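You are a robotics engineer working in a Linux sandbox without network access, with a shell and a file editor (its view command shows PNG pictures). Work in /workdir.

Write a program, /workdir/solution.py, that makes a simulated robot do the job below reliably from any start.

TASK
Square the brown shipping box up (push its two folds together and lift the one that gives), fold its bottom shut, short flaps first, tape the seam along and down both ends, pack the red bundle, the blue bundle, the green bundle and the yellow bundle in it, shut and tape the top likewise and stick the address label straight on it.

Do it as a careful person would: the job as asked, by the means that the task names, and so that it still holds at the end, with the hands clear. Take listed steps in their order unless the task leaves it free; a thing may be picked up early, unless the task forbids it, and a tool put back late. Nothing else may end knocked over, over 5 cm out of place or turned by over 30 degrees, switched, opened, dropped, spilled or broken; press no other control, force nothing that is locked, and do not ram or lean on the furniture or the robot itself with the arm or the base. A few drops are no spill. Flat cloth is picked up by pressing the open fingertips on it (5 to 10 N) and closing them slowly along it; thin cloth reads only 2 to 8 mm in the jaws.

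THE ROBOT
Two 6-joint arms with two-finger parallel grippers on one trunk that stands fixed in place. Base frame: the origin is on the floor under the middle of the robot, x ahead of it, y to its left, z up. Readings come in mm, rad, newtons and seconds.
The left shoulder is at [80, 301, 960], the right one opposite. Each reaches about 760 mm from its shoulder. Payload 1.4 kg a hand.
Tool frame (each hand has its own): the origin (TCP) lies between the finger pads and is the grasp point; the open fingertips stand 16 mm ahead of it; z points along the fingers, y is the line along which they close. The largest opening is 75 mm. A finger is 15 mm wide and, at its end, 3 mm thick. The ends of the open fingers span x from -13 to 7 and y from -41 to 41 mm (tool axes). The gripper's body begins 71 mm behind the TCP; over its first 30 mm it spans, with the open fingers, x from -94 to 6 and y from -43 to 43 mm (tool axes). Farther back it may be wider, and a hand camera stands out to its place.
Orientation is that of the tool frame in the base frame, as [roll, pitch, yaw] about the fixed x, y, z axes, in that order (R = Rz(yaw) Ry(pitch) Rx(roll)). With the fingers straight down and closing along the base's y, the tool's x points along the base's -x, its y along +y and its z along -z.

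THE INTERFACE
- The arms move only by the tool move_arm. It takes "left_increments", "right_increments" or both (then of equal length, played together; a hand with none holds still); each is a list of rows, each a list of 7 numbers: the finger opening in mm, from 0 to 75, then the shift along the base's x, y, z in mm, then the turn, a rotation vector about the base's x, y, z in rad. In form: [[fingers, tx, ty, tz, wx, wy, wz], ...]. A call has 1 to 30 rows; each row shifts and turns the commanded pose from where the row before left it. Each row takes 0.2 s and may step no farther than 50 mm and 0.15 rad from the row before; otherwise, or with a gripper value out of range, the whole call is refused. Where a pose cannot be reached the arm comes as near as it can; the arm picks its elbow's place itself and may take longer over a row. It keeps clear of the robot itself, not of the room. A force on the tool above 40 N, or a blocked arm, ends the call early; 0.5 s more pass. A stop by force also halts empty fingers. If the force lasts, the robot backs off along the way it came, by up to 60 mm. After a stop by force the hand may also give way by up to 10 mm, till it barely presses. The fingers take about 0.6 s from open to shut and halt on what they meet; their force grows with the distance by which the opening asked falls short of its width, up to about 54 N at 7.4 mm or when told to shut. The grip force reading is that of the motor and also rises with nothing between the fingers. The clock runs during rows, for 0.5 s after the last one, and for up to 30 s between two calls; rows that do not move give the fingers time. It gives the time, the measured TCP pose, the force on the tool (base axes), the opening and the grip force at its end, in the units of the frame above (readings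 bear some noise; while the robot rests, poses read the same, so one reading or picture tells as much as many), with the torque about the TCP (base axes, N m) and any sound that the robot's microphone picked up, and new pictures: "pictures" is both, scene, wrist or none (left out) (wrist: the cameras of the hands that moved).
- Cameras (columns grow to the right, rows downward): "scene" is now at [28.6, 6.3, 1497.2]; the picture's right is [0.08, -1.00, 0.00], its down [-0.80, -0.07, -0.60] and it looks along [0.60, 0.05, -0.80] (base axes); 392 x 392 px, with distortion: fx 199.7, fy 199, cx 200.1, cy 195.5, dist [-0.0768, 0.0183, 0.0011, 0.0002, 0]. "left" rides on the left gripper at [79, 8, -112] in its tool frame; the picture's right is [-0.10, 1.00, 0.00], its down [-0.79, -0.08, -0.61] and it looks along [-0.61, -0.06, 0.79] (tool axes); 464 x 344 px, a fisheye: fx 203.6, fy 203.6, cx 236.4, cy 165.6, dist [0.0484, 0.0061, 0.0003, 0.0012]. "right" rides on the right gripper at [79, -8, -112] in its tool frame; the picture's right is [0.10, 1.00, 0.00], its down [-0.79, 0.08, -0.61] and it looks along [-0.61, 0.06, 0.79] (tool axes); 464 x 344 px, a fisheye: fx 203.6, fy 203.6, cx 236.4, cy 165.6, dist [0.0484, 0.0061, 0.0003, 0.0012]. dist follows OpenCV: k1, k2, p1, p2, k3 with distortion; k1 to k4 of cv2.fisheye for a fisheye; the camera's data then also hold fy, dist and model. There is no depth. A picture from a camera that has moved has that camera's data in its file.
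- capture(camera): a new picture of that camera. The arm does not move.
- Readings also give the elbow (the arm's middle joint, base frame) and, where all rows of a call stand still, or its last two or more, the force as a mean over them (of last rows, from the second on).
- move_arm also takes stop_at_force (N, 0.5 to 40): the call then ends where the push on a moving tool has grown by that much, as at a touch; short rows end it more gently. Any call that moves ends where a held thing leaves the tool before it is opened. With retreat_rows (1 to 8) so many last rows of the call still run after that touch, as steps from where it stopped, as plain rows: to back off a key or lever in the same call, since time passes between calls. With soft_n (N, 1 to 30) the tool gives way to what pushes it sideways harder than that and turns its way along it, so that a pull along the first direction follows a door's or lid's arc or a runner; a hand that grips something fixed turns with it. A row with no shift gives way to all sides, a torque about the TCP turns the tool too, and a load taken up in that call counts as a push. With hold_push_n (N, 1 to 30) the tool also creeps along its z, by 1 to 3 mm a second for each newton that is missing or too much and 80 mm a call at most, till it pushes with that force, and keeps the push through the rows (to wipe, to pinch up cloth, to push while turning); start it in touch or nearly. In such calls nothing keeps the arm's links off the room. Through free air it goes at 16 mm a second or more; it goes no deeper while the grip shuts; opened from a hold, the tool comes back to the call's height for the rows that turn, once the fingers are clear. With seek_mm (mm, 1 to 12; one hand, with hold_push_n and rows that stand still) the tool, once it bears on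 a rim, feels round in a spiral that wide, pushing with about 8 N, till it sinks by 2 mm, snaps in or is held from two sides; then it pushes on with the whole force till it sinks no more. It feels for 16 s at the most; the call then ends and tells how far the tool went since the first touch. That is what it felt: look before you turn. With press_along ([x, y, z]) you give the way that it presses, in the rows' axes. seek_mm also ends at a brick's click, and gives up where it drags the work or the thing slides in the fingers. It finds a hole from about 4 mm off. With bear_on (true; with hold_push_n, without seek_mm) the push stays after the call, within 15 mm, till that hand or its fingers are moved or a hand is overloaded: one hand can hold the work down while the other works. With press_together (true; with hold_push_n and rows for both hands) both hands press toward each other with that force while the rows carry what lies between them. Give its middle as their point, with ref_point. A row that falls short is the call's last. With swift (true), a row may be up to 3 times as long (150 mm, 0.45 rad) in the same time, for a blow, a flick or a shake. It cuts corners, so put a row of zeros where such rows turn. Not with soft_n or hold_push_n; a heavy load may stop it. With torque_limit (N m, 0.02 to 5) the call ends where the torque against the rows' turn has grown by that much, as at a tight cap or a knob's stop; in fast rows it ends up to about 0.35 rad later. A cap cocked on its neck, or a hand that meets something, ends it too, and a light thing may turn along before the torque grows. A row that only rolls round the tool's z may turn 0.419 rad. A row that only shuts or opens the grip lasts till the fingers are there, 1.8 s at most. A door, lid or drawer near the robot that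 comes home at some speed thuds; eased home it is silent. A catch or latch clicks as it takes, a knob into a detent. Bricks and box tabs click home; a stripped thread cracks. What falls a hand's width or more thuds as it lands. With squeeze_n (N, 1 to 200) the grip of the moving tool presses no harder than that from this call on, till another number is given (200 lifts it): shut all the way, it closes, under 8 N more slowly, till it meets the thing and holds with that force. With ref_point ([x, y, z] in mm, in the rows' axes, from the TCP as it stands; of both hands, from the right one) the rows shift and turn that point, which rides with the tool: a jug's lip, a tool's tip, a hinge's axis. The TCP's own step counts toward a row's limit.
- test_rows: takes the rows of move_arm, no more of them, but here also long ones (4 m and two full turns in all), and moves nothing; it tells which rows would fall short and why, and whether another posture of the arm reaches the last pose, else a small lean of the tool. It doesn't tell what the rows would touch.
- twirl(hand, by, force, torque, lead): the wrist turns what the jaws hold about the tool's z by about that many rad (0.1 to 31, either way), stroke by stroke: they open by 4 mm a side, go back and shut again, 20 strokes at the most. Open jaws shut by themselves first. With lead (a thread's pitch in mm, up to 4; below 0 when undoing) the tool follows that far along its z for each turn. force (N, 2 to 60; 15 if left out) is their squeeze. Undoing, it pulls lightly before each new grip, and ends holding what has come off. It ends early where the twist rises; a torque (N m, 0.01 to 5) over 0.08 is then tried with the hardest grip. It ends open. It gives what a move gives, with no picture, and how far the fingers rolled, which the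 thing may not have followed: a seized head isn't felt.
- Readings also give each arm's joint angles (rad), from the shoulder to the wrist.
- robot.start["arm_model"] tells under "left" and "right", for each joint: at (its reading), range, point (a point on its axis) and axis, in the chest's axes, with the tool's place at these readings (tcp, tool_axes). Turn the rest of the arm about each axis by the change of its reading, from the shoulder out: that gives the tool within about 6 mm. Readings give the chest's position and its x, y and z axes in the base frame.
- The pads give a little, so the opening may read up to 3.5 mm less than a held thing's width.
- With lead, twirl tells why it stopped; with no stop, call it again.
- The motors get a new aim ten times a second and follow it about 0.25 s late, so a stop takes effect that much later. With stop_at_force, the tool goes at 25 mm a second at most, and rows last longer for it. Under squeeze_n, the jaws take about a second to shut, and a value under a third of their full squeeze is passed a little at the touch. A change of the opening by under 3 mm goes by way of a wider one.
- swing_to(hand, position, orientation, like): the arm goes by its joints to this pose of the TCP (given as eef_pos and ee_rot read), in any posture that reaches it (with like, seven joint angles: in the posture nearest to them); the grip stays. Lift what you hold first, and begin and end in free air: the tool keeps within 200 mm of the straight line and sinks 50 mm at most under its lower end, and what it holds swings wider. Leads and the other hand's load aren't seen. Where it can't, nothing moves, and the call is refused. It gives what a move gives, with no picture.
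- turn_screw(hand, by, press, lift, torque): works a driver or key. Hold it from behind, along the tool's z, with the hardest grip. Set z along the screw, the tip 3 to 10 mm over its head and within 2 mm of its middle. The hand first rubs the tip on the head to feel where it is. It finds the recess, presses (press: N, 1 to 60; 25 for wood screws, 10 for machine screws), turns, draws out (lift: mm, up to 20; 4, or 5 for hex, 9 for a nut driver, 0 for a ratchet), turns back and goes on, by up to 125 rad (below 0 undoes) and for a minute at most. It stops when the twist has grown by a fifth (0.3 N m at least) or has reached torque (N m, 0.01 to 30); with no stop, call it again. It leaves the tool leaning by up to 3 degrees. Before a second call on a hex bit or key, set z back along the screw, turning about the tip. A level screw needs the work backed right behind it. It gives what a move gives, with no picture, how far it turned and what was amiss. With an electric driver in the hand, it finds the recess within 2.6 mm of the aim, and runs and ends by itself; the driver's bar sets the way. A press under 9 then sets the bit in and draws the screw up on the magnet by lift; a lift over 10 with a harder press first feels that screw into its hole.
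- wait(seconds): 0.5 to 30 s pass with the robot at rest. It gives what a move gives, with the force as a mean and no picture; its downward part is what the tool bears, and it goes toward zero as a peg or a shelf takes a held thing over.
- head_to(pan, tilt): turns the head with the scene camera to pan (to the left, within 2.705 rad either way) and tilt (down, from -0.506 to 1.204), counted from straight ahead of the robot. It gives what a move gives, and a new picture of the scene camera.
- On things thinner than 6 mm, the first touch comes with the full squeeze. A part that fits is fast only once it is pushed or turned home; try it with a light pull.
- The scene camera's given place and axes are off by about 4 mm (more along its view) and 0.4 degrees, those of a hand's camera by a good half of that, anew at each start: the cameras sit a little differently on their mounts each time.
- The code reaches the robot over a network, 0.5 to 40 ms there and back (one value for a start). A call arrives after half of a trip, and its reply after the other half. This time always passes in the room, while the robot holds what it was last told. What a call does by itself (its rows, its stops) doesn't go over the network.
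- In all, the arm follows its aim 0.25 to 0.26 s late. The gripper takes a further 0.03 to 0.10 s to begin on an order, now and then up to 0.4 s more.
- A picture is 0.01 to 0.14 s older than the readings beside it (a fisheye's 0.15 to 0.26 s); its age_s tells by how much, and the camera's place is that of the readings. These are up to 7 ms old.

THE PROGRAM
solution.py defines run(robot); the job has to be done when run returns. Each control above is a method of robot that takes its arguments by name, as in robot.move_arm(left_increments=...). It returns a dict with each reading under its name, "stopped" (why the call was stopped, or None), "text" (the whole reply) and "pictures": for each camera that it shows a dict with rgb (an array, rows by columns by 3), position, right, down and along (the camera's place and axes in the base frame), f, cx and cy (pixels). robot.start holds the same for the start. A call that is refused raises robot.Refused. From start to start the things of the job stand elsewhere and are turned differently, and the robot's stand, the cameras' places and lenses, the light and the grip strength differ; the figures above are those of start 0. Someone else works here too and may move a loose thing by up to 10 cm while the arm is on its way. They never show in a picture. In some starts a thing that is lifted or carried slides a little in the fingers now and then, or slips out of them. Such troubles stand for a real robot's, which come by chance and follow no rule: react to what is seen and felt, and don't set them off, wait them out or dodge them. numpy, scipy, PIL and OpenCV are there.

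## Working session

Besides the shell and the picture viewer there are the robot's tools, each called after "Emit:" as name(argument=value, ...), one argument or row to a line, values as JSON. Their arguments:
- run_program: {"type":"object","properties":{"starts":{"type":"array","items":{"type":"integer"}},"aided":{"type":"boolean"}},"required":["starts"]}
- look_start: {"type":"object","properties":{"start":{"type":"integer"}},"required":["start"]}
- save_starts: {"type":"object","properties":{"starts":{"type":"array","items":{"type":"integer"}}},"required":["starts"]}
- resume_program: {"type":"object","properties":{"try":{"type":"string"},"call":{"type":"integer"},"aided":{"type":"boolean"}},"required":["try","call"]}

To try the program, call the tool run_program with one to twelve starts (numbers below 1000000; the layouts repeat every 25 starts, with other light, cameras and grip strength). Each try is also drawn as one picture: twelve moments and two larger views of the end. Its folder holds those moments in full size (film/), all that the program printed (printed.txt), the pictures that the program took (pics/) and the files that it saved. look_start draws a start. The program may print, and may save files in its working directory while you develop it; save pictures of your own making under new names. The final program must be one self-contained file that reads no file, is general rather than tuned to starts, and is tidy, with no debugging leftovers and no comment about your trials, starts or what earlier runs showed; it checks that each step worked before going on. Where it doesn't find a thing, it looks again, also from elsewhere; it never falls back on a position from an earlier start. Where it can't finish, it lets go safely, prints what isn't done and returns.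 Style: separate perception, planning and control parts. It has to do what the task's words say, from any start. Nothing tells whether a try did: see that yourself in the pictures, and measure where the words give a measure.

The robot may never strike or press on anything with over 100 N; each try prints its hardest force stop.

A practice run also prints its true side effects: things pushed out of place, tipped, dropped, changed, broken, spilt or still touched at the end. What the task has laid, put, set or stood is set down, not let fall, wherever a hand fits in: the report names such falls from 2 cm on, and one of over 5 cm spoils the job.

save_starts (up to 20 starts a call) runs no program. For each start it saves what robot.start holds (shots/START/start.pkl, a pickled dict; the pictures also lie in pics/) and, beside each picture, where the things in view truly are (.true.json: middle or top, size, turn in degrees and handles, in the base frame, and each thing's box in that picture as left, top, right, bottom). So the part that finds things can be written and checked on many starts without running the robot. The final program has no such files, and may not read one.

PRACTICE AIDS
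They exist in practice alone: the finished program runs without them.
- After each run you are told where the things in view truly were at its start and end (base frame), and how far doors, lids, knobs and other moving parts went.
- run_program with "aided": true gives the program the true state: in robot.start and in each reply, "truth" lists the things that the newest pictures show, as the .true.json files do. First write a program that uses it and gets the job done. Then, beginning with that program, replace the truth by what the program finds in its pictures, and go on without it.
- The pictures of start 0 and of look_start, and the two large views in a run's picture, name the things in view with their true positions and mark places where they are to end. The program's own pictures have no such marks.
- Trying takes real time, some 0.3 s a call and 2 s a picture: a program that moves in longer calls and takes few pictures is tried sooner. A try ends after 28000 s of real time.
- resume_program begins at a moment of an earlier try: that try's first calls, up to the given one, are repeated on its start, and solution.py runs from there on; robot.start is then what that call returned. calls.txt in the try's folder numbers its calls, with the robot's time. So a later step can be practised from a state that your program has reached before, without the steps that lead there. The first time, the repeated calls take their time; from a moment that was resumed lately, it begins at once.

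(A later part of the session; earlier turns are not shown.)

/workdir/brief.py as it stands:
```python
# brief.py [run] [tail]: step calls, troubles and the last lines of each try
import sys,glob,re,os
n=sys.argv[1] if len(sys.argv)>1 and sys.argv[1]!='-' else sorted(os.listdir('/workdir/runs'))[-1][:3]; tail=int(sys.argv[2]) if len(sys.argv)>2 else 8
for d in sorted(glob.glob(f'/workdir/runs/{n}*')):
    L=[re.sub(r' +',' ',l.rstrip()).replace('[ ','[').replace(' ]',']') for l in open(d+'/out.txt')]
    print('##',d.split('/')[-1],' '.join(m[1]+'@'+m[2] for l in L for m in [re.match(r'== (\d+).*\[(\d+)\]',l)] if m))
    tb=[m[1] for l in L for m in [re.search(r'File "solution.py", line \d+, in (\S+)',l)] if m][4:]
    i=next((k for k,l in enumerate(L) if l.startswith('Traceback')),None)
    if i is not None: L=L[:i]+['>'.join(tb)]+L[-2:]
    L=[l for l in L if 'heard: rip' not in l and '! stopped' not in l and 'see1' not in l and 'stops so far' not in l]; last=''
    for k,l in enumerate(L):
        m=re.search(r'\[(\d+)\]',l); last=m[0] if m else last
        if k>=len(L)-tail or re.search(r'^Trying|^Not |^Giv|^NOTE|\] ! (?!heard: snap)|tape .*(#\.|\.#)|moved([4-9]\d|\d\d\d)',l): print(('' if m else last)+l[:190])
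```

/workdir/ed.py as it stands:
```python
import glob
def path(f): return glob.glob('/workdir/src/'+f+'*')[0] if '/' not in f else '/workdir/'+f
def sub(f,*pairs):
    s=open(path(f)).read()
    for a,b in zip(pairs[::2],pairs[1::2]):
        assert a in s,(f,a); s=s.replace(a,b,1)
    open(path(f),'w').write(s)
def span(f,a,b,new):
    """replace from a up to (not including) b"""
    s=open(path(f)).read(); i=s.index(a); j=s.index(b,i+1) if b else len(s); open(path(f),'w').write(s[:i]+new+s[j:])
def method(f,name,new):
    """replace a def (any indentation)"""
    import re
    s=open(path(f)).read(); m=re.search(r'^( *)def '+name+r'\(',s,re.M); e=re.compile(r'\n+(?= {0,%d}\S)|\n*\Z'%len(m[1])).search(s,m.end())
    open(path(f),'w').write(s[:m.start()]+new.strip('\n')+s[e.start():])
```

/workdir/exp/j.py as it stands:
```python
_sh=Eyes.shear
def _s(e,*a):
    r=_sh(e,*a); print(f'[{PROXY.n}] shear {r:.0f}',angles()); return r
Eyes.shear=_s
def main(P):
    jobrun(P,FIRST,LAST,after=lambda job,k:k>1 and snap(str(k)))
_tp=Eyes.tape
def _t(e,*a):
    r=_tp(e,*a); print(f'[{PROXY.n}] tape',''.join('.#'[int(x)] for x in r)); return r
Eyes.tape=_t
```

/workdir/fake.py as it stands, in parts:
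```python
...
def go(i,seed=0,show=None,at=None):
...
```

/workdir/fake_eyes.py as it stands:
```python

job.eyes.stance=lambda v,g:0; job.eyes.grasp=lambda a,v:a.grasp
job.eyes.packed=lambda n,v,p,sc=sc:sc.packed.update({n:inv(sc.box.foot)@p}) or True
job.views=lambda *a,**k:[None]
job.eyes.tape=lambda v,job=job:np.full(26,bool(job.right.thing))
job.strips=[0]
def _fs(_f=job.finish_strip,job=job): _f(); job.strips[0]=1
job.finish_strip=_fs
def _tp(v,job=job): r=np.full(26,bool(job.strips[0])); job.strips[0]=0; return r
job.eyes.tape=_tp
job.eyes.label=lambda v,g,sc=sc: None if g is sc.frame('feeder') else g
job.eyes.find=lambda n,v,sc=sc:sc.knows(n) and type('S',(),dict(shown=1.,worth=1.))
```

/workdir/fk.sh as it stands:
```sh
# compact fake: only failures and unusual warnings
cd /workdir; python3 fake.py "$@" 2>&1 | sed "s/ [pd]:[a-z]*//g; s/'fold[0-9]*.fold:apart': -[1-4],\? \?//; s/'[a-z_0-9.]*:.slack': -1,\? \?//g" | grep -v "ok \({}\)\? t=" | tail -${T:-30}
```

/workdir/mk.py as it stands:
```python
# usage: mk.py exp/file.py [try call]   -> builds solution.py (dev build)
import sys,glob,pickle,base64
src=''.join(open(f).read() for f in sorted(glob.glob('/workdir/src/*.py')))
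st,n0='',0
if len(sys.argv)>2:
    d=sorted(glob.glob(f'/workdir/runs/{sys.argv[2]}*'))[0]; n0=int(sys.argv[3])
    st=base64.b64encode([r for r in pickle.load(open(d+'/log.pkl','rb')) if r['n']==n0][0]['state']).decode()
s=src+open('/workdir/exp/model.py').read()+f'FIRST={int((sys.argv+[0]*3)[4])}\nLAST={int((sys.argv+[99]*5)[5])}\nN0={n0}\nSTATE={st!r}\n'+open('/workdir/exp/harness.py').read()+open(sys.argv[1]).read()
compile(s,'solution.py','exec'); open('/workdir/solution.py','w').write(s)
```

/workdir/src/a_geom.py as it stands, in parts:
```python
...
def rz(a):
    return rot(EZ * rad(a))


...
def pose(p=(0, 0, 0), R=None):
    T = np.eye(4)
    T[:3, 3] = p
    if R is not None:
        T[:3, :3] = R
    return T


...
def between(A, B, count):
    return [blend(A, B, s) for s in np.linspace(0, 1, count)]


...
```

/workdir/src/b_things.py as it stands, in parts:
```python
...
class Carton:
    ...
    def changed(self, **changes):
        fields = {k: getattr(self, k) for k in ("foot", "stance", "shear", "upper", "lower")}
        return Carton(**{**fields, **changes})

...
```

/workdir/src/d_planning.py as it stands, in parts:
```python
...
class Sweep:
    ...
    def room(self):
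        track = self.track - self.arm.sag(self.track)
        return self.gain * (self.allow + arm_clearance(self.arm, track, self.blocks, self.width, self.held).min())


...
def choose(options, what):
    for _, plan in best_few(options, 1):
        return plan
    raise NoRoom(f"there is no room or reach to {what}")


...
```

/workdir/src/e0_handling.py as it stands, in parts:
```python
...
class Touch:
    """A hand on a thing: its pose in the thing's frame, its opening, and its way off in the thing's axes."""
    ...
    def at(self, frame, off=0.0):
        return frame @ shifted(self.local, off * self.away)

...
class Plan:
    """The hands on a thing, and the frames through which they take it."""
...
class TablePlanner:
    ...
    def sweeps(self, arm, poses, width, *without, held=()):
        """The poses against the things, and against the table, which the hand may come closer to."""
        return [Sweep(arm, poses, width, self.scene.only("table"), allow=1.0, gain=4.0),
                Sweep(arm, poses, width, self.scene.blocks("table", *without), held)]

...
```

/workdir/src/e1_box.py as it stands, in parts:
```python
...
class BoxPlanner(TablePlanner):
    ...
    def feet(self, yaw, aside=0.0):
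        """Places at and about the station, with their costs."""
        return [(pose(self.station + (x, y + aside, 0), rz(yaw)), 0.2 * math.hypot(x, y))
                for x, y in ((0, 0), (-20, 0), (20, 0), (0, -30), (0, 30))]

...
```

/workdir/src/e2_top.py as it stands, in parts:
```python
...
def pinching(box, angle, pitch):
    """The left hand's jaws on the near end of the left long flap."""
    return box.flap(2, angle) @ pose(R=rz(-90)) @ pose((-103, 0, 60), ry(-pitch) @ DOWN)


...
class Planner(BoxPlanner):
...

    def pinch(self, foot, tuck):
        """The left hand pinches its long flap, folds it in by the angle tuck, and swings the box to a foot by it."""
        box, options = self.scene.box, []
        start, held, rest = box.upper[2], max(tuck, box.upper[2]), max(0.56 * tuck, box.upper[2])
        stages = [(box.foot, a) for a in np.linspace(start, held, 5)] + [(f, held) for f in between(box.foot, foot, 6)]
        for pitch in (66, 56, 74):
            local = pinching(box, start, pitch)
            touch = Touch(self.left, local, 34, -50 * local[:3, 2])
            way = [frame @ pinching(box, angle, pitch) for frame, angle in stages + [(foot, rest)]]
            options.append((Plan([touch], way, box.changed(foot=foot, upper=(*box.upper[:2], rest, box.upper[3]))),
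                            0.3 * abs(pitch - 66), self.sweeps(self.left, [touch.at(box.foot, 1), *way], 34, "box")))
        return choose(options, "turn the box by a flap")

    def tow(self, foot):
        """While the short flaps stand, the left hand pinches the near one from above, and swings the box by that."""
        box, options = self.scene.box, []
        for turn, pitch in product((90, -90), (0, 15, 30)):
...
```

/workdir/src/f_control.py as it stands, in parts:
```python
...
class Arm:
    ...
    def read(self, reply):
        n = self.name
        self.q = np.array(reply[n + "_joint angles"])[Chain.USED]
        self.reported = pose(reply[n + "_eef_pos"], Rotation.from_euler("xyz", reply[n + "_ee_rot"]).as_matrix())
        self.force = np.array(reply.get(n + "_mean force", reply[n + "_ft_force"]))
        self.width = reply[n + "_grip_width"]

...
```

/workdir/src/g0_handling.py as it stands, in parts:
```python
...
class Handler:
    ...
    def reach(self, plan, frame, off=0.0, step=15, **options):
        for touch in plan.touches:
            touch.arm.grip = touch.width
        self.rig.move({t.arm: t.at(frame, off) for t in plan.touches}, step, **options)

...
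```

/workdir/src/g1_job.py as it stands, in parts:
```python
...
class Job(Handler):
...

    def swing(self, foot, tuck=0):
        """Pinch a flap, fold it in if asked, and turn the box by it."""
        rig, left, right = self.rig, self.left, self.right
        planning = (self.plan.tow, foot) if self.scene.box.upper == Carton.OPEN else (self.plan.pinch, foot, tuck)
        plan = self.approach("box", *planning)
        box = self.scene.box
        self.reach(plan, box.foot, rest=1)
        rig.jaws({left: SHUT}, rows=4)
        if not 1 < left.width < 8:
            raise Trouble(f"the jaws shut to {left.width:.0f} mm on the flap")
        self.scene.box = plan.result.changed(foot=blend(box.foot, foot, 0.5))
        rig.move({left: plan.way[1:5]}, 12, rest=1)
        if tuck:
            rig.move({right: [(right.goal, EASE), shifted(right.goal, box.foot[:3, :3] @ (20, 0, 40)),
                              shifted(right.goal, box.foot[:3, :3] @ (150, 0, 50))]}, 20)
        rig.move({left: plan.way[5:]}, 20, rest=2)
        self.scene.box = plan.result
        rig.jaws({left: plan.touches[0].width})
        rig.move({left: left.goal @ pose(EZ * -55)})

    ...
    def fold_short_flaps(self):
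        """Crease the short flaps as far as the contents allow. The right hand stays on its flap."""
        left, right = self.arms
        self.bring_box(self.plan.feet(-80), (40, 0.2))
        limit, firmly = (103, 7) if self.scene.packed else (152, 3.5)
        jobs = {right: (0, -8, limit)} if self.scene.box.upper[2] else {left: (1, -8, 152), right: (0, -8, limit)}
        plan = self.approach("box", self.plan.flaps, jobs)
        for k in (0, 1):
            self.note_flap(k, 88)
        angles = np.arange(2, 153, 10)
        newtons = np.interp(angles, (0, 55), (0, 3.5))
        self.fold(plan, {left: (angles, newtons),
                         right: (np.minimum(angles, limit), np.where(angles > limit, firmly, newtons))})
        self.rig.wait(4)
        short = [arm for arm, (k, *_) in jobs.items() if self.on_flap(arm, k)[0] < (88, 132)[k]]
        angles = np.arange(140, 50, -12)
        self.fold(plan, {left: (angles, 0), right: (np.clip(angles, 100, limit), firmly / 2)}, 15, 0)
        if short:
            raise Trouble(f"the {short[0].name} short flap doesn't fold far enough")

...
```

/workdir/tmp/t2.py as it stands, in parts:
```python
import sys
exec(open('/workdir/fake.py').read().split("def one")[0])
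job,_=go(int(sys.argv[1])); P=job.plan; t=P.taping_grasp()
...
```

```bash
cd /workdir; FROM=11 TO=11 WHY=6 python3 fake.py 0 2>&1 | tail -12 | cut -c1-250; sed -n 1,200p fake.py | cut -c1-220
```

```text
0/0 FAIL 11 folding the top shut: there is no room or reach to turn the box by a flap @approach72<swing136<fold_flaps176 box[445.  25.] -80
    left opt1 sweep0 -31 slack j4:-11@8 box:-2@5/[-35 -28  -4]
    left opt0 sweep0 -58 slack j4:-21@8 box:-2@7/[-53 -39 -35] body:5@9/limb12
     t=518 cpu=0
# planning check with an ideal robot and ideal eyes: fake.py LAYOUTS...
exec(open('/workdir/dev.py').read())
import time,traceback
class Fake:
    Refused=RuntimeError
    def __init__(f): s=f.start=start(0); f.r=dict(s); f.C=chains(); f.m={h:np.array(s[h+'_joint angles'])[Chain.USED] for h in HANDS}; f.t=0
    def wait(f,seconds): f.t+=seconds; return f.r
    def head_to(f,**k): return f.r
    def move_arm(f,**k):
        for h,a in f.rig.arms.items():
            f.r[h+'_joint angles']=list(np.insert(a.aimed,2,0)); w=a.grip; S=f.rig.scene
            if w==0:
                n=a.thing or min(S.places,key=lambda n:gap(S.places[n],a.goal)[0])
                w=Handler.GRIPPED[n][0] if n in Handler.GRIPPED and (a.thing or gap(S.places[n],a.goal)[0]<70) else 2.6
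            f.r[h+'_grip_width']=w
        f.t+=.5+.2*max(len(k.get(h+'_increments',[])) for h in HANDS); f.r.update(text='',stopped=None,heard='rip snap'); return f.r
def jitter(S,seed):
    R=np.random.default_rng(seed)
    for n in NAMES:
        old=S.frame(n)
        for _ in range(30):
            d=R.uniform(-1,1,3)*((45,45,90) if n in BUNDLES else (25,25,8)); S.put(n,nudged(old,*d))
            P=apply(S.frame(n),footprint(S.parts(n)))
            if clearance(P,0,S.blocks(n,'table'))>12 and (S.only('table')[0].distance(P*(1,1,0)+(0,0,735))<0).all() and np.hypot(*(S.frame(n)[:2,3]-(60,300 if n in BUNDLES else -300)))<700: break
        else: S.put(n,old)
def rich(x):
    if isinstance(x,dict):
        d={k:rich(v) for k,v in x.items() if k!='__class'}
        if '__class' not in x: return d
        c=globals()[x['__class']]; o=c.__new__(c); o.__dict__.update(d); return o
    return type(x)(rich(v) for v in x) if isinstance(x,(list,tuple)) else x
def restore(job,run,call):
    L=[r for r in load(run) if r['n']<=call]; st=rich(pickle.loads(L[-1]['state']))
    for a in job.arms: a.__dict__.update(st[a.name])
    job.rig.head_mount=st['head']; job.scene.__dict__.update(st['scene']); job.__dict__.update(st['job']); return L
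def go(i,seed=0,show=None,at=None):
    S=layout(i); f=Fake(); job=Job(f); f.rig=job.rig
    if seed: jitter(S,seed*100+i)
    job.scene.__dict__.update(S.__dict__); job.gun_home=S.places['gun']; sc=job.scene
    R=np.random.default_rng(i+seed*100)
    for a in job.arms: a.offsets=np.radians([.4,.4,.6,2.5,1,3])*R.normal(size=6); a.shift=R.normal(size=3)*(8,3,3)
    job.views=lambda *a,**k:[]; job.eyes.find=lambda n,v,*a,**k:sc.knows(n); log=[]
    def shear(v,g): sc.box=g[-1].raised(90) if g[-1].shear>60 else g[-1]; return sc.box.shear
    job.eyes.shear=shear; exec(open('/workdir/fake_eyes.py').read(),globals(),locals())
    for m in('pick','drag'):
        def w(n,*a,_f=getattr(job,m),_m=m,**k): r=_f(n,*a,**k); log.append(_m[0]+':'+n[:3]); return r
        setattr(job,m,w)
    play=job.rig.play; warn={}
    def checked(tracks,*a,**k):
        st=[x for x in traceback.extract_stack() if 'src/' in x.filename]; n=max(map(len,tracks.values()))
        if st[-1].name!='travel':
            Q={a:np.array([tracks[a][min(i,len(tracks[a])-1)][0] if a in tracks else a.aimed for i in range(n)])[::-3] for a in job.arms}
            w={'apart':arms_apart(job.left,Q[job.left],job.right,Q[job.right]).min()}
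            for a in tracks:
                p,r=a.outline(Q[a]); w[a.name[0]+'slack']=deg(a.chain.slack(Q[a]).min())-1; w[a.name[0]+'body']=arm_clearance(a,Q[a],[]).min()-5
                for nm in sc.places:
                    if nm!='table' and gap(sc.places[nm],a.goal)[0]>110: w[a.name[0]+nm]=clearance(p,r,sc.only(nm)).min()
            g=[x for x in st if 'src/g' in x.filename]; g=[x for x in g if 'g1' in x.filename][-1:]+g[-1:]
            for key,v in w.items():
                if v<0: key=f'{g[0].name}{g[0].lineno}.{g[1].name}:{key}'; warn[key]=min(warn.get(key,0),round(v))
        return play(tracks,*a,**k) if False else play(tracks,**k)
    job.rig.play=checked
    job.rig.view=lambda *a,**k:None
    job.park(*job.arms); t0=time.process_time(); res='ok'; ims=[topview(sc,f'{i}/{seed}')]
    first,last=int(os.environ.get('FROM',1)),int(os.environ.get('TO',99)); ck=lambda k:f'/workdir/tmp/ck/{i}_{seed}_{k}.pkl'
    while first>1 and not os.path.exists(ck(first)): first-=1
    if first>1:
        A,s,j,f.r,f.t=pickle.load(open(ck(first),'rb')); sc.__dict__.update(s); job.__dict__.update(j)
        for a,d in zip(job.arms,A): a.__dict__.update(d)
    if at: restore(job,at[0],int(at[1])); first=int(at[2]); i=at[0]; f.move_arm()
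    for k,(what,step,*args) in enumerate(job.steps()):
        if first<=k<=last:
            pickle.dump(([a.__dict__ for a in job.arms],sc.__dict__,{k:v for k,v in job.__dict__.items() if not callable(v) and k not in('rig','left','right','scene','eyes','plan','arms')},{k:v for k,v in f.r.items() if 
            try: step(*args)
            except Trouble as e:
                res=f'FAIL {k} {what}: {e} @'+'<'.join(x.name+str(x.lineno) for x in traceback.extract_tb(e.__traceback__)[:0:-1] if 'src/g' in x.filename)+f' box{sc.box.foot[:2,3].round()} {sc.box.yaw:.0f}'
                if 'room or reach' in str(e) and os.environ.get('WHY'):
                    for opts in FAILED[-int(os.environ['WHY']):]:
                        rank=sorted(((min(min(s.reach(),s.room()) for s in sw),n) for n,(_,_,sw) in enumerate(opts[:300])),reverse=True)
                        for v,n in rank[:2]:
                            m,s=min(enumerate(opts[n][2]),key=lambda s:min(s[1].reach(),s[1].room())); res+=f'\n    {s.arm.name} opt{n} sweep{m} {v:.0f} '+culprit(s,sc)
                    res+='\n   '
                if 'free way' in str(e):
                    arm,a,b,o,op=ROUTES[-1]
                    for q in(a,b): res+=f'\n    {arm.name} {arm.pose_at(q)[:3,3].round()} q{np.degrees(q).round()} '+culprit(Sweep(arm,[arm.pose_at(q)],None,[],None),sc)+(f' apart {arms_apart(arm,q[None],o,op[None])}' if
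                break
            if show==k: ims.append(topview(sc,what))
    print(f'{i}/{seed}',res,*log,warn or '',f't={f.t:.0f} cpu={time.process_time()-t0:.0f}',flush=True)
    if res!='ok': ims.append(topview(sc,'FAIL',dots=[a.outline(a.aimed)[0] for a in job.arms]))
    return job,(ims if len(ims)>1 else [])
FAILED=[]; _bf=best_few; os.makedirs('/workdir/tmp/ck',exist_ok=True)
_rt=route; ROUTES=[]
def route(arm,a,b,blocks,other=None,op=None):
    r=_rt(arm,a,b,blocks,other,op)
    if r is None: ROUTES.append((arm,a,b,other,op))
    return r
def best_few(o,*a):
    o=list(o); r=_bf(o,*a)
    if not r: FAILED.append(o); del FAILED[:-10]
    return r
def one(a): return go(0,at=a.split(':'))[1] if ':' in a else go(*map(int,a.split('/')),show=int(os.environ.get('SHOW',-1)))[1]
if __name__=='__main__':
    import multiprocessing as mp
    ims=sum(mp.Pool(2).map(one,sys.argv[1:],1),[])
    if ims: save('a',grid(ims[-16:],4),.85)
```

```bash
cd /workdir; cat > tmp/p.py <<'EOF'
import os; os.environ.update(FROM='11',TO='10')
__name__='x'
exec(open('/workdir/fake.py').read())
job,_=go(0); P=job.plan; sc=job.scene
for pos in ((435,25),(485,25),(435,-10),(445,60)):
  for yaw in (-90,-80,-65):
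    sc.box=box=sc.box.changed(foot=pose((*pos,740),rz(yaw)),upper=(88,88,0,0))
    print(pos,yaw,*[f'p{pitch}:'+' '.join('%.0f'%min(min(s.reach(),s.room()) for s in P.sweeps(job.left,[box.foot@pinching(box,a,pitch)],34,'box')) for a in (0,55,62,68,72,80)) for pitch in (45,56,66,74)],sep=' | ')
for pos in ((435,25),(485,25)):
  for yaw in (-58,-47,-36,-25):
    sc.box=box=sc.box.changed(foot=pose((*pos,740),rz(yaw)),upper=(88,88,0,0))
    print(pos,yaw,*[f'p{pitch}:'+' '.join('%.0f'%min(min(s.reach(),s.room()) for s in P.sweeps(job.left,[box.foot@pinching(box,a,pitch)],34,'box')) for a in (0,45,55,62,68,72)) for pitch in (45,56,66,74)],sep=' | ')
EOF
python3 tmp/p.py
```

```text
0/0 ok  t=485 cpu=0
(435, 25) | -90 | p45:75 75 71 40 13 -37 | p56:75 75 74 37 13 -32 | p66:64 75 72 39 17 -23 | p74:42 52 53 42 23 -14
(435, 25) | -80 | p45:75 67 56 23 -4 -53 | p56:75 65 45 9 -15 -58 | p66:73 68 32 1 -19 -56 | p74:52 53 22 -4 -20 -51
(435, 25) | -65 | p45:75 55 47 19 -7 -57 | p56:75 42 22 -14 -37 -80 | p66:75 29 -7 -38 -57 -92 | p74:75 3 -27 -52 -68 -96
(485, 25) | -90 | p45:25 75 75 62 39 -6 | p56:51 75 75 62 40 -1 | p66:64 75 75 64 44 7 | p74:41 50 51 52 50 15
(485, 25) | -80 | p45:75 75 75 45 22 -22 | p56:75 75 67 35 14 -25 | p66:72 75 56 29 11 -22 | p74:51 75 48 25 10 -18
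(485, 25) | -65 | p45:75 75 71 37 14 -29 | p56:75 72 42 12 -8 -46 | p66:75 50 20 -6 -23 -54 | p74:75 28 3 -18 -32 -57
(435, -10) | -90 | p45:75 75 75 42 18 -29 | p56:75 75 69 35 13 -28 | p66:68 75 62 32 13 -23 | p74:46 67 57 31 14 -17
(435, -10) | -80 | p45:75 75 67 30 6 -40 | p56:75 72 46 13 -9 -49 | p66:75 63 30 2 -17 -50 | p74:61 45 18 -6 -21 -48
(435, -10) | -65 | p45:75 69 62 33 9 -37 | p56:75 54 31 -1 -22 -61 | p66:75 33 1 -27 -45 -77 | p74:75 5 -21 -44 -58 -84
(445, 60) | -90 | p45:65 75 73 45 18 -34 | p56:71 75 75 49 23 -25 | p66:63 65 66 58 34 -12 | p74:41 38 37 37 37 3
(445, 60) | -80 | p45:75 66 54 24 -4 -56 | p56:75 67 53 15 -10 -56 | p66:67 74 45 12 -10 -49 | p74:45 66 39 11 -8 -42
(445, 60) | -65 | p45:75 49 40 10 -17 -69 | p56:75 40 21 -18 -43 -87 | p66:75 35 -4 -37 -58 -95 | p74:70 11 -21 -48 -65 -94
(435, 25) | -58 | p45:75 69 55 49 28 2 | p56:75 50 38 21 -14 -37 | p66:75 39 20 -16 -47 -66 | p74:75 28 -13 -43 -68 -83
(435, 25) | -47 | p45:75 73 65 61 46 33 | p56:75 48 41 35 3 -19 | p66:75 31 18 -15 -43 -60 | p74:63 15 -25 -53 -75 -89
(435, 25) | -36 | p45:75 75 69 59 40 29 | p56:75 58 56 45 28 17 | p66:56 35 35 7 -18 -35 | p74:37 17 -16 -40 -59 -72
(435, 25) | -25 | p45:75 52 43 38 36 28 | p56:69 50 48 41 24 13 | p66:42 52 45 27 12 1 | p74:23 34 12 -8 -26 -38
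(485, 25) | -58 | p45:75 75 75 74 41 19 | p56:75 75 66 39 9 -10 | p66:75 69 39 10 -15 -32 | p74:75 47 13 -11 -32 -45
(485, 25) | -47 | p45:75 75 75 75 61 39 | p56:75 73 66 45 17 -2 | p66:75 58 34 6 -18 -33 | p74:75 32 0 -23 -42 -55
(485, 25) | -36 | p45:75 75 75 75 74 57 | p56:75 75 75 68 41 23 | p66:75 58 43 18 -4 -18 | p74:67 30 2 -18 -36 -47
(485, 25) | -25 | p45:75 75 75 68 55 47 | p56:75 75 75 74 57 42 | p66:68 70 68 46 25 11 | p74:50 42 19 1 -15 -25
```

```bash
cd /workdir; cat > tmp/e.py <<'EOF'
exec(open('/workdir/ed.py').read())
method('e2','pinch','''
    def pinch(self, foot, tuck):
        """The left hand pinches its long flap, tucks it in as far as it can if asked, and swings the box by it."""
        box, options = self.scene.box, []
        start = box.upper[2]
        for pitch, held in product((66, 56, 74), (72, 69, 66, 62) if tuck else [start]):
            rest, local = max(0.56 * held, start), pinching(box, start, pitch)
            stages = [*((box.foot, angle) for angle in np.linspace(start, held, 5)),
                      *((frame, min(held, 51)) for frame in between(box.foot, foot, 6)), (foot, rest)]
            touch = Touch(self.left, local, 34, -50 * local[:3, 2])
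            way = [frame @ pinching(box, angle, pitch) for frame, angle in stages]
            options.append((Plan([touch], way, box.changed(foot=foot, upper=(*box.upper[:2], rest, box.upper[3]))),
                            1.5 * abs(pitch - 66) - 2 * held,
                            self.sweeps(self.left, [touch.at(box.foot, 1), *way], 34, "box")))
        return choose(options, "turn the box by a flap")
''')
sub('g1','def swing(self, foot, tuck=0):','def swing(self, foot, tuck=False):','tuck=72','tuck=True','self.plan.feet(-80)','self.plan.feet(-86)')
EOF
python3 tmp/e.py; time FROM=11 sh fk.sh 0 2 3 4 5 6 7 8 9 10 11 12 13 14; python3 mk.py exp/j.py
```

```text
real	1m14.959s
user	2m24.702s
sys	0m2.709s
```

Emit:
run_program(
  starts=[0,2,3,4,6,8],
  aided=true,
)

```text
start 0: the program ran to its end; ended at 695 s after 438 calls; force stops 0; side effects: none; picture: runs/053_start0/film.png
truly, at the start (base frame, mm): red bundle middle [516.0, 282.0, 757.0], turned -23.0 degrees; brown shipping box inside top [465.0, 60.0, 828.0], turned -90.0 degrees; blue bundle middle [388.0, 471.0, 757.0], turned 88.0 degrees; green bundle middle [700.0, 239.0, 757.0], turned 84.0 degrees; yellow bundle middle [550.0, 419.0, 757.0], turned -30.0 degrees; address label middle [569.0, -488.0, 815.0], turned -80.0 degrees; brown shipping box back bottom flap middle [416.0, -110.0, 752.0], turned to 0.0 degrees (shut 90.0, open 0.0); brown shipping box front bottom flap middle [416.0, 60.0, 742.0], turned to 0.0 degrees (shut 90.0, open 0.0); brown shipping box left bottom flap middle [420.0, 95.0, 749.0], turned to 0.0 degrees (shut 90.0, open 0.0); brown shipping box back wall middle [510.0, -110.0, 752.0], turned to 178.0 degrees (shut 90.0, open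 0.0); brown shipping box left wall middle [510.0, 95.0, 749.0], turned to 2.0 degrees (shut 90.0, open 0.0); brown shipping box left top flap middle [600.0, 95.0, 749.0], turned to 0.0 degrees (shut 90.0, open 0.0); brown shipping box back top flap middle [604.0, -110.0, 752.0], turned to 0.0 degrees (shut 90.0, open 0.0); blue tape gun middle [536.0, -290.0, 769.0], turned -5.0 degrees
truly, at the end (base frame, mm): brown shipping box middle [411.0, 35.0, 792.0], turned 71.0 degrees; red bundle middle [519.0, -42.0, 764.0], turned -108.0 degrees; blue bundle middle [453.0, -17.0, 764.0], turned -108.0 degrees; green bundle middle [517.0, -50.0, 798.0], turned -107.0 degrees; yellow bundle middle [447.0, -30.0, 798.0], turned -107.0 degrees; address label middle [569.0, -488.0, 815.0], turned -80.0 degrees; blue tape gun middle [407.0, -476.0, 769.0], turned -86.0 degrees
truly, parts that move: brown shipping box back bottom flap turns from 90 (shut) to 0 (open) degrees: 0 at the start, -1.5 to 90.3 on the way, 89.9 at the end; brown shipping box front bottom flap turns from 90 (shut) to 0 (open) degrees: 0 at the start, -1.5 to 90 on the way, 90 at the end; brown shipping box left bottom flap turns from 90 (shut) to 0 (open) degrees: 0 at the start, 0 to 158.1 on the way, 89.7 at the end; brown shipping box back wall turns from 90 (shut) to 0 (open) degrees: 178 at the start, 45 to 178 on the way, 92.3 at the end; brown shipping box left wall turns from 90 (shut) to 0 (open) degrees: 2 at the start, 2 to 135 on the way, 87.7 at the end; brown shipping box left top flap turns from 90 (shut) to 0 (open) degrees: 0 at the start, -2.5 to 2.2 on the way, 1.5 at the end; brown shipping box back top flap turns from 90 (shut) to 0 (open) degrees: 0 at the start, 0 to 17.5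 on the way, 6 at the end; brown shipping box front top flap turns from 90 (shut) to 0 (open) degrees: 0 at the start, -3.4 to 0.9 on the way, -0.2 at the end

start 2: the program ran to its end; ended at 574 s after 365 calls; force stops 0; side effects: none; picture: runs/053_start2/film.png
truly, at the start (base frame, mm): red bundle middle [523.0, 386.0, 757.0], turned -17.0 degrees; brown shipping box inside top [391.0, 93.0, 828.0], turned -97.0 degrees; blue bundle middle [322.0, 364.0, 757.0], turned 124.0 degrees; green bundle middle [534.0, 267.0, 757.0], turned 179.0 degrees; yellow bundle middle [424.0, 489.0, 757.0], turned 170.0 degrees; address label middle [500.0, -427.0, 815.0], turned -103.0 degrees; blue tape gun middle [436.0, -279.0, 769.0], turned -1.0 degrees; label feeder middle [525.0, -433.0, 777.0], turned -103.0 degrees; brown shipping box right bottom flap middle [322.0, -106.0, 745.0], turned to -0.0 degrees (shut 90.0, open 0.0); brown shipping box right wall middle [411.0, -116.0, 745.0], turned to 2.0 degrees (shut 90.0, open 0.0); brown shipping box back bottom flap middle [322.0, -70.0, 752.0], turned to 0.0 degrees (shut 90.0, open 0.0); brown shipping box back wall middle [416.0, -81.0, 752.0], turned to 178.0 degrees (shut 90.0, open 0.0); brown shipping box back top flap middle [509.0, -92.0, 752.0], turned to 0.0 degrees (shut 90.0, open 0.0)
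truly, at the end (base frame, mm): brown shipping box middle [385.0, 11.0, 793.0], turned 154.0 degrees; red bundle middle [557.0, 408.0, 757.0], turned 13.0 degrees; brown shipping box inside top [424.0, 89.0, 748.0], turned 154.0 degrees; blue bundle middle [478.0, 576.0, 757.0], turned -175.0 degrees; green bundle middle [333.0, 400.0, 757.0], turned -159.0 degrees; yellow bundle middle [424.0, 489.0, 757.0], turned 170.0 degrees; address label middle [500.0, -427.0, 815.0], turned -103.0 degrees; brown shipping box back top flap middle [455.0, 167.0, 886.0], turned to 4.7 degrees (shut 90.0, open 0.0); brown shipping box back wall middle [456.0, 170.0, 792.0], turned to 92.3 degrees (shut 90.0, open 0.0); brown shipping box back bottom flap middle [437.0, 131.0, 742.0], turned to 90.1 degrees (shut 90.0, open 0.0); blue tape gun middle [344.0, -336.0, 769.0], turned -66.0 degrees; brown shipping box left top flap middle [530.0, 37.0, 883.0], turned to 0.0 degrees (shut 90.0, open 0.0); brown shipping box left wall middle [530.0, 37.0, 793.0], turned to 87.7 degrees (shut 90.0, open 0.0); brown shipping box right top flap middle [311.0, 145.0, 883.0], turned to -0.5 degrees (shut 90.0, open 0.0); brown shipping box left bottom flap middle [491.0, 54.0, 746.0], turned to 89.8 degrees (shut 90.0, open 0.0); brown shipping box right bottom flap middle [351.0, 127.0, 746.0], turned to 89.8 degrees (shut 90.0, open 0.0)
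truly, parts that move: brown shipping box right bottom flap turns from 90 (shut) to 0 (open) degrees: -0 at the start, -0 to 151.3 on the way, 89.8 at the end; brown shipping box right wall turns from 90 (shut) to 0 (open) degrees: 2 at the start, 2 to 135 on the way, 87.7 at the end; brown shipping box back bottom flap turns from 90 (shut) to 0 (open) degrees: 0 at the start, -1.5 to 90.3 on the way, 90.1 at the end; brown shipping box back wall turns from 90 (shut) to 0 (open) degrees: 178 at the start, 45 to 178 on the way, 92.3 at the end; brown shipping box back top flap turns from 90 (shut) to 0 (open) degrees: 0 at the start, 0 to 16.3 on the way, 4.7 at the end; brown shipping box left bottom flap turns from 90 (shut) to 0 (open) degrees: 0 at the start, 0 to 151.4 on the way, 89.8 at the end; brown shipping box front bottom flap turns from 90 (shut) to 0 (open) degrees: 0 at the start, -1.4 to 89.8 on the way, 89.7 at the end; brown shipping box left wall turns from 90 (shut) to 0 (open) degrees: 2 at the start, 2 to 135 on the way, 87.7 at the end

start 3: the program ran to its end; ended at 174 s after 103 calls; force stops 0; side effects: none; picture: runs/053_start3/film.png
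truly, at the start (base frame, mm): red bundle middle [430.0, 460.0, 757.0], turned -5.0 degrees; brown shipping box inside top [406.0, 252.0, 828.0], turned -81.0 degrees; blue bundle middle [467.0, 596.0, 757.0], turned -151.0 degrees; green bundle middle [678.0, 374.0, 757.0], turned -30.0 degrees; yellow bundle middle [655.0, 596.0, 757.0], turned 137.0 degrees; address label middle [406.0, -342.0, 815.0], turned -115.0 degrees; brown shipping box back bottom flap middle [384.0, 77.0, 752.0], turned to 0.0 degrees (shut 90.0, open 0.0); brown shipping box left bottom flap middle [355.0, 280.0, 749.0], turned to 0.0 degrees (shut 90.0, open 0.0); brown shipping box back wall middle [477.0, 92.0, 752.0], turned to 178.0 degrees (shut 90.0, open 0.0); brown shipping box front bottom flap middle [357.0, 244.0, 742.0], turned to 0.0 degrees (shut 90.0, open 0.0); brown shipping box left wall middle [444.0, 294.0, 749.0], turned to 2.0 degrees (shut 90.0, open 0.0); brown shipping box back top flap middle [569.0, 107.0, 752.0], turned to 0.0 degrees (shut 90.0, open 0.0); blue tape gun middle [524.0, -123.0, 769.0], turned 8.0 degrees; brown shipping box left top flap middle [533.0, 308.0, 749.0], turned to 0.0 degrees (shut 90.0, open 0.0)
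truly, at the end (base frame, mm): brown shipping box middle [471.0, 15.0, 742.0], turned -84.0 degrees; red bundle middle [430.0, 460.0, 757.0], turned -5.0 degrees; brown shipping box inside top [427.0, 10.0, 828.0], turned -84.0 degrees; blue bundle middle [467.0, 596.0, 757.0], turned -151.0 degrees; green bundle middle [678.0, 374.0, 757.0], turned -30.0 degrees; yellow bundle middle [655.0, 596.0, 757.0], turned 137.0 degrees; address label middle [406.0, -342.0, 815.0], turned -115.0 degrees; label feeder middle [429.0, -353.0, 777.0], turned -115.0 degrees; blue tape gun middle [544.0, -455.0, 769.0], turned 44.0 degrees
truly, parts that move: brown shipping box back bottom flap turns from 90 (shut) to 0 (open) degrees: 0 at the start, 0 to 0 on the way, 0 at the end; brown shipping box left bottom flap turns from 90 (shut) to 0 (open) degrees: 0 at the start, 0 to 0 on the way, 0 at the end; brown shipping box back wall turns from 90 (shut) to 0 (open) degrees: 178 at the start, 45 to 178 on the way, 91.1 at the end; brown shipping box front bottom flap turns from 90 (shut) to 0 (open) degrees: 0 at the start, 0 to 0.1 on the way, 0.1 at the end; brown shipping box left wall turns from 90 (shut) to 0 (open) degrees: 2 at the start, 2 to 135 on the way, 88.9 at the end; brown shipping box back top flap turns from 90 (shut) to 0 (open) degrees: 0 at the start, 0 to 0 on the way, 0 at the end; brown shipping box left top flap turns from 90 (shut) to 0 (open) degrees: 0 at the start, 0 to 0 on the way, 0 at the end; brown shipping box front top flap turns from 90 (shut) to 0 (open) degrees: 0 at the start, 0 to 0.3 on the way, 0.3 at the end

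start 4: the program ran to its end; ended at 339 s after 209 calls; force stops 0; side effects: none; picture: runs/053_start4/film.png
truly, at the start (base frame, mm): red bundle middle [454.0, 350.0, 757.0], turned 14.0 degrees; brown shipping box inside top [445.0, 159.0, 828.0], turned -88.0 degrees; blue bundle middle [510.0, 534.0, 757.0], turned 108.0 degrees; green bundle middle [744.0, 361.0, 757.0], turned 179.0 degrees; yellow bundle middle [689.0, 492.0, 757.0], turned -36.0 degrees; address label middle [548.0, -399.0, 815.0], turned -100.0 degrees; brown shipping box back bottom flap middle [403.0, -13.0, 752.0], turned to 0.0 degrees (shut 90.0, open 0.0); brown shipping box front bottom flap middle [396.0, 157.0, 742.0], turned to 0.0 degrees (shut 90.0, open 0.0); brown shipping box left bottom flap middle [398.0, 192.0, 749.0], turned to 0.0 degrees (shut 90.0, open 0.0); brown shipping box back wall middle [496.0, -9.0, 752.0], turned to 178.0 degrees (shut 90.0, open 0.0); brown shipping box left wall middle [488.0, 196.0, 749.0], turned to 2.0 degrees (shut 90.0, open 0.0); brown shipping box back top flap middle [590.0, -6.0, 752.0], turned to 0.0 degrees (shut 90.0, open 0.0); brown shipping box left top flap middle [578.0, 199.0, 749.0], turned to 0.0 degrees (shut 90.0, open 0.0); blue tape gun middle [571.0, -214.0, 769.0], turned -1.0 degrees
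truly, at the end (base frame, mm): brown shipping box middle [481.0, 34.0, 876.0], turned -29.0 degrees; red bundle middle [571.0, 359.0, 757.0], turned 7.0 degrees; brown shipping box inside top [524.0, 110.0, 921.0], turned -29.0 degrees; blue bundle middle [510.0, 534.0, 757.0], turned 108.0 degrees; green bundle middle [744.0, 361.0, 757.0], turned 179.0 degrees; yellow bundle middle [689.0, 492.0, 757.0], turned -36.0 degrees; address label middle [548.0, -399.0, 815.0], turned -100.0 degrees; brown shipping box back bottom flap middle [555.0, 152.0, 953.0], turned to 53.4 degrees (shut 90.0, open 0.0); brown shipping box front bottom flap middle [482.0, 35.0, 970.0], turned to 1.4 degrees (shut 90.0, open 0.0); brown shipping box right bottom flap middle [596.0, 71.0, 923.0], turned to 90.0 degrees (shut 90.0, open 0.0); brown shipping box left bottom flap middle [457.0, 145.0, 923.0], turned to 89.7 degrees (shut 90.0, open 0.0); brown shipping box back wall middle [572.0, 182.0, 876.0], turned to 92.3 degrees (shut 90.0, open 0.0); brown shipping box right wall middle [633.0, 49.0, 876.0], turned to 87.7 degrees (shut 90.0, open 0.0); brown shipping box left wall middle [420.0, 168.0, 876.0], turned to 87.7 degrees (shut 90.0, open 0.0); brown shipping box back top flap middle [570.0, 180.0, 783.0], turned to 4.0 degrees (shut 90.0, open 0.0); brown shipping box front top flap middle [481.0, 33.0, 783.0], turned to -1.2 degrees (shut 90.0, open 0.0)
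truly, parts that move: brown shipping box back bottom flap turns from 90 (shut) to 0 (open) degrees: 0 at the start, -1.5 to 90.4 on the way, 53.4 at the end; brown shipping box front bottom flap turns from 90 (shut) to 0 (open) degrees: 0 at the start, -1.4 to 5.9 on the way, 1.4 at the end; brown shipping box left bottom flap turns from 90 (shut) to 0 (open) degrees: 0 at the start, 0 to 151.5 on the way, 89.7 at the end; brown shipping box back wall turns from 90 (shut) to 0 (open) degrees: 178 at the start, 45 to 178 on the way, 92.3 at the end; brown shipping box left wall turns from 90 (shut) to 0 (open) degrees: 2 at the start, 2 to 135 on the way, 87.7 at the end; brown shipping box back top flap turns from 90 (shut) to 0 (open) degrees: 0 at the start, 0 to 6.9 on the way, 4 at the end; brown shipping box left top flap turns from 90 (shut) to 0 (open) degrees: 0 at the start, 0 to 0.6 on the way, 0.5 at the end; brown shipping box front top flap turns from 90 (shut) to 0 (open) degrees: 0 at the start, -2.5 to 0.8 on the way, -1.2 at the end

start 6: the program ran to its end; ended at 383 s after 229 calls; force stops 0; side effects: none; picture: runs/053_start6/film.png
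truly, at the start (base frame, mm): red bundle middle [571.0, 227.0, 757.0], turned -179.0 degrees; brown shipping box inside top [415.0, 60.0, 828.0], turned -90.0 degrees; blue bundle middle [379.0, 372.0, 757.0], turned 169.0 degrees; green bundle middle [566.0, 431.0, 757.0], turned 16.0 degrees; yellow bundle middle [589.0, 305.0, 757.0], turned 177.0 degrees; address label middle [435.0, -470.0, 815.0], turned -90.0 degrees; brown shipping box back bottom flap middle [366.0, -110.0, 752.0], turned to 0.0 degrees (shut 90.0, open 0.0); brown shipping box front bottom flap middle [366.0, 60.0, 742.0], turned to 0.0 degrees (shut 90.0, open 0.0); brown shipping box left bottom flap middle [370.0, 95.0, 749.0], turned to 0.0 degrees (shut 90.0, open 0.0); brown shipping box back wall middle [460.0, -110.0, 752.0], turned to 178.0 degrees (shut 90.0, open 0.0); brown shipping box left wall middle [460.0, 95.0, 749.0], turned to 2.0 degrees (shut 90.0, open 0.0); brown shipping box back top flap middle [554.0, -110.0, 752.0], turned to 0.0 degrees (shut 90.0, open 0.0); brown shipping box front top flap middle [554.0, 60.0, 742.0], turned to 0.0 degrees (shut 90.0, open 0.0); brown shipping box left top flap middle [550.0, 95.0, 749.0], turned to 0.0 degrees (shut 90.0, open 0.0); blue tape gun middle [473.0, -326.0, 769.0], turned 2.0 degrees
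truly, at the end (base frame, mm): brown shipping box middle [444.0, 45.0, 876.0], turned -24.0 degrees; red bundle middle [445.0, 489.0, 757.0], turned -152.0 degrees; brown shipping box inside top [479.0, 125.0, 921.0], turned -24.0 degrees; blue bundle middle [321.0, 382.0, 757.0], turned -130.0 degrees; green bundle middle [493.0, 436.0, 757.0], turned 15.0 degrees; yellow bundle middle [328.0, 513.0, 757.0], turned -140.0 degrees; address label middle [435.0, -470.0, 815.0], turned -90.0 degrees; brown shipping box back bottom flap middle [506.0, 170.0, 953.0], turned to 53.3 degrees (shut 90.0, open 0.0); brown shipping box front bottom flap middle [445.0, 46.0, 970.0], turned to 1.2 degrees (shut 90.0, open 0.0); brown shipping box right bottom flap middle [555.0, 93.0, 923.0], turned to 90.4 degrees (shut 90.0, open 0.0); brown shipping box left bottom flap middle [410.0, 154.0, 922.0], turned to 91.0 degrees (shut 90.0, open 0.0); brown shipping box back wall middle [520.0, 202.0, 876.0], turned to 92.3 degrees (shut 90.0, open 0.0); brown shipping box left wall middle [371.0, 173.0, 876.0], turned to 87.7 degrees (shut 90.0, open 0.0); brown shipping box back top flap middle [519.0, 199.0, 783.0], turned to 4.0 degrees (shut 90.0, open 0.0); brown shipping box front top flap middle [444.0, 45.0, 783.0], turned to -1.1 degrees (shut 90.0, open 0.0); brown shipping box right top flap middle [594.0, 74.0, 786.0], turned to -0.0 degrees (shut 90.0, open 0.0)
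truly, parts that move: brown shipping box back bottom flap turns from 90 (shut) to 0 (open) degrees: 0 at the start, -1.5 to 90.3 on the way, 53.3 at the end; brown shipping box front bottom flap turns from 90 (shut) to 0 (open) degrees: 0 at the start, -3.2 to 1.2 on the way, 1.2 at the end; brown shipping box left bottom flap turns from 90 (shut) to 0 (open) degrees: 0 at the start, 0 to 152.9 on the way, 91 at the end; brown shipping box back wall turns from 90 (shut) to 0 (open) degrees: 178 at the start, 45 to 178 on the way, 92.3 at the end; brown shipping box left wall turns from 90 (shut) to 0 (open) degrees: 2 at the start, 2 to 135 on the way, 87.7 at the end; brown shipping box back top flap turns from 90 (shut) to 0 (open) degrees: 0 at the start, 0 to 4 on the way, 4 at the end; brown shipping box front top flap turns from 90 (shut) to 0 (open) degrees: 0 at the start, -1.9 to 0.7 on the way, -1.1 at the end; brown shipping box left top flap turns from 90 (shut) to 0 (open) degrees: 0 at the start, 0 to 0.6 on the way, 0.6 at the end

start 8: the program ran to its end; ended at 889 s after 508 calls; force stops 0; side effects: none; picture: runs/053_start8/film.png
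truly, at the start (base frame, mm): brown shipping box middle [441.0, 46.0, 742.0], turned -63.0 degrees; red bundle middle [370.0, 320.0, 757.0], turned 34.0 degrees; brown shipping box inside top [402.0, 25.0, 828.0], turned -63.0 degrees; blue bundle middle [444.0, 486.0, 757.0], turned -174.0 degrees; green bundle middle [591.0, 252.0, 757.0], turned 143.0 degrees; yellow bundle middle [657.0, 386.0, 757.0], turned 25.0 degrees; address label middle [402.0, -512.0, 815.0], turned -74.0 degrees; label feeder middle [427.0, -505.0, 777.0], turned -74.0 degrees; blue tape gun middle [500.0, -320.0, 769.0], turned 4.0 degrees; brown shipping box left wall middle [425.0, 77.0, 749.0], turned to 2.0 degrees (shut 90.0, open 0.0); brown shipping box left top flap middle [505.0, 118.0, 749.0], turned to 0.0 degrees (shut 90.0, open 0.0); brown shipping box left bottom flap middle [345.0, 36.0, 749.0], turned to 0.0 degrees (shut 90.0, open 0.0); brown shipping box front top flap middle [525.0, 89.0, 742.0], turned to 0.0 degrees (shut 90.0, open 0.0); brown shipping box right bottom flap middle [455.0, -178.0, 745.0], turned to -0.0 degrees (shut 90.0, open 0.0); brown shipping box back bottom flap middle [436.0, -148.0, 752.0], turned to 0.0 degrees (shut 90.0, open 0.0); brown shipping box front bottom flap middle [358.0, 3.0, 742.0], turned to 0.0 degrees (shut 90.0, open 0.0)
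truly, at the end (base frame, mm): brown shipping box middle [387.0, 15.0, 792.0], turned 154.0 degrees; red bundle middle [551.0, 397.0, 757.0], turned 43.0 degrees; brown shipping box inside top [425.0, 93.0, 748.0], turned 154.0 degrees; blue bundle middle [444.0, 486.0, 757.0], turned -174.0 degrees; green bundle middle [337.0, 489.0, 757.0], turned -117.0 degrees; yellow bundle middle [657.0, 386.0, 757.0], turned 25.0 degrees; address label middle [402.0, -512.0, 815.0], turned -74.0 degrees; blue tape gun middle [281.0, -649.0, 769.0], turned 15.0 degrees; label feeder middle [427.0, -505.0, 777.0], turned -74.0 degrees
truly, parts that move: brown shipping box left wall turns from 90 (shut) to 0 (open) degrees: 2 at the start, 2 to 135 on the way, 88.7 at the end; brown shipping box left top flap turns from 90 (shut) to 0 (open) degrees: 0 at the start, 0 to 0.1 on the way, 0.1 at the end; brown shipping box left bottom flap turns from 90 (shut) to 0 (open) degrees: 0 at the start, 0 to 157.8 on the way, 89.8 at the end; brown shipping box front top flap turns from 90 (shut) to 0 (open) degrees: 0 at the start, -4.8 to 1.2 on the way, -0.2 at the end; brown shipping box right bottom flap turns from 90 (shut) to 0 (open) degrees: -0 at the start, -0 to 145.3 on the way, 89.8 at the end; brown shipping box back bottom flap turns from 90 (shut) to 0 (open) degrees: 0 at the start, -1.4 to 90.3 on the way, 90 at the end; brown shipping box front bottom flap turns from 90 (shut) to 0 (open) degrees: 0 at the start, -1.5 to 90.3 on the way, 90.1 at the end; brown shipping box back wall turns from 90 (shut) to 0 (open) degrees: 178 at the start, 45 to 178 on the way, 91.3 at the end
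```

```bash
cd /workdir; python3 brief.py 053 5
```

```text
## 053_start0 0@0 1@24 2@79 3@101 4@115 5@155 6@206 7@259 8@302 9@327 10@385 11@411
[158] tape .........#######..........
[428]Trying again: the robot stopped a move (stopped in row 28 (left hand): the arm was blocked (hand on something outside); the commanded pose is now the measured one).
[428]Trying again: there is no room or reach to turn the box by a flap.
[428]fold_flaps>fold_short_flaps>bring_box>swing>approach>pinch>choose
[428]<run_path>.NoRoom: there is no room or reach to turn the box by a flap
[428]END call 438 real 928 cpu 77
## 053_start2 0@0 1@24 2@120 3@142 4@155 5@194 6@244 7@298
[197] tape .........#................
[333]Trying again: the red bundle doesn't stay where it was seen.
[349]Trying again: the red bundle doesn't stay where it was seen.
[362] see2 red [585 416] -167 moved30 err[28 8 0]
[365] see2 red [552 409] -168 moved34 err[-5 1 -1]
[365]pack>pick>approach
[365]<run_path>.Trouble: the red bundle doesn't stay where it was seen
[365]END call 365 real 818 cpu 67
## 053_start3 0@0 1@25 2@61 3@81
[81]Trying again: the box didn't turn with the hands.
[81]Trying again: there is no room or reach to turn the box.
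[81]stand_up>tip>approach>turn
[81]<run_path>.NoRoom: there is no room or reach to turn the box
[81]END call 103 real 255 cpu 24
## 053_start4 0@0 1@24 2@80 3@102 4@116
[116]Trying again: the right long flap jams.
[116]Trying again: the right long flap jams.
[116]fold_flaps>fold_long_flaps
[116]<run_path>.Trouble: the right long flap jams
[116]END call 209 real 478 cpu 25
## 053_start6 0@0 1@24 2@103 3@125 4@140
[140]Trying again: the right long flap jams.
[140]Trying again: the right long flap jams.
[140]fold_flaps>fold_long_flaps
[140]<run_path>.Trouble: the right long flap jams
[140]END call 229 real 525 cpu 37
## 053_start8 0@0 1@24 2@94 3@116 4@130 5@168 6@321 7@369
[171] tape .........#######..........
[207]Trying again: the left arm can't reach [480. 157. 1004.].
[219] tape ##.....................###
[257]Trying again: the left arm can't reach [487. 151. 1004.].
[270] tape ################.......###
[422]Trying again: the red bundle doesn't stay where it was seen.
[462]Trying again: the red bundle doesn't stay where it was seen.
[493] see2 red NOT FOUND
[502] see2 red NOT FOUND
[502]pack>shift>pick>approach
[502]<run_path>.Trouble: the red bundle doesn't stay where it was seen
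[502]END call 508 real 1275 cpu 111
```

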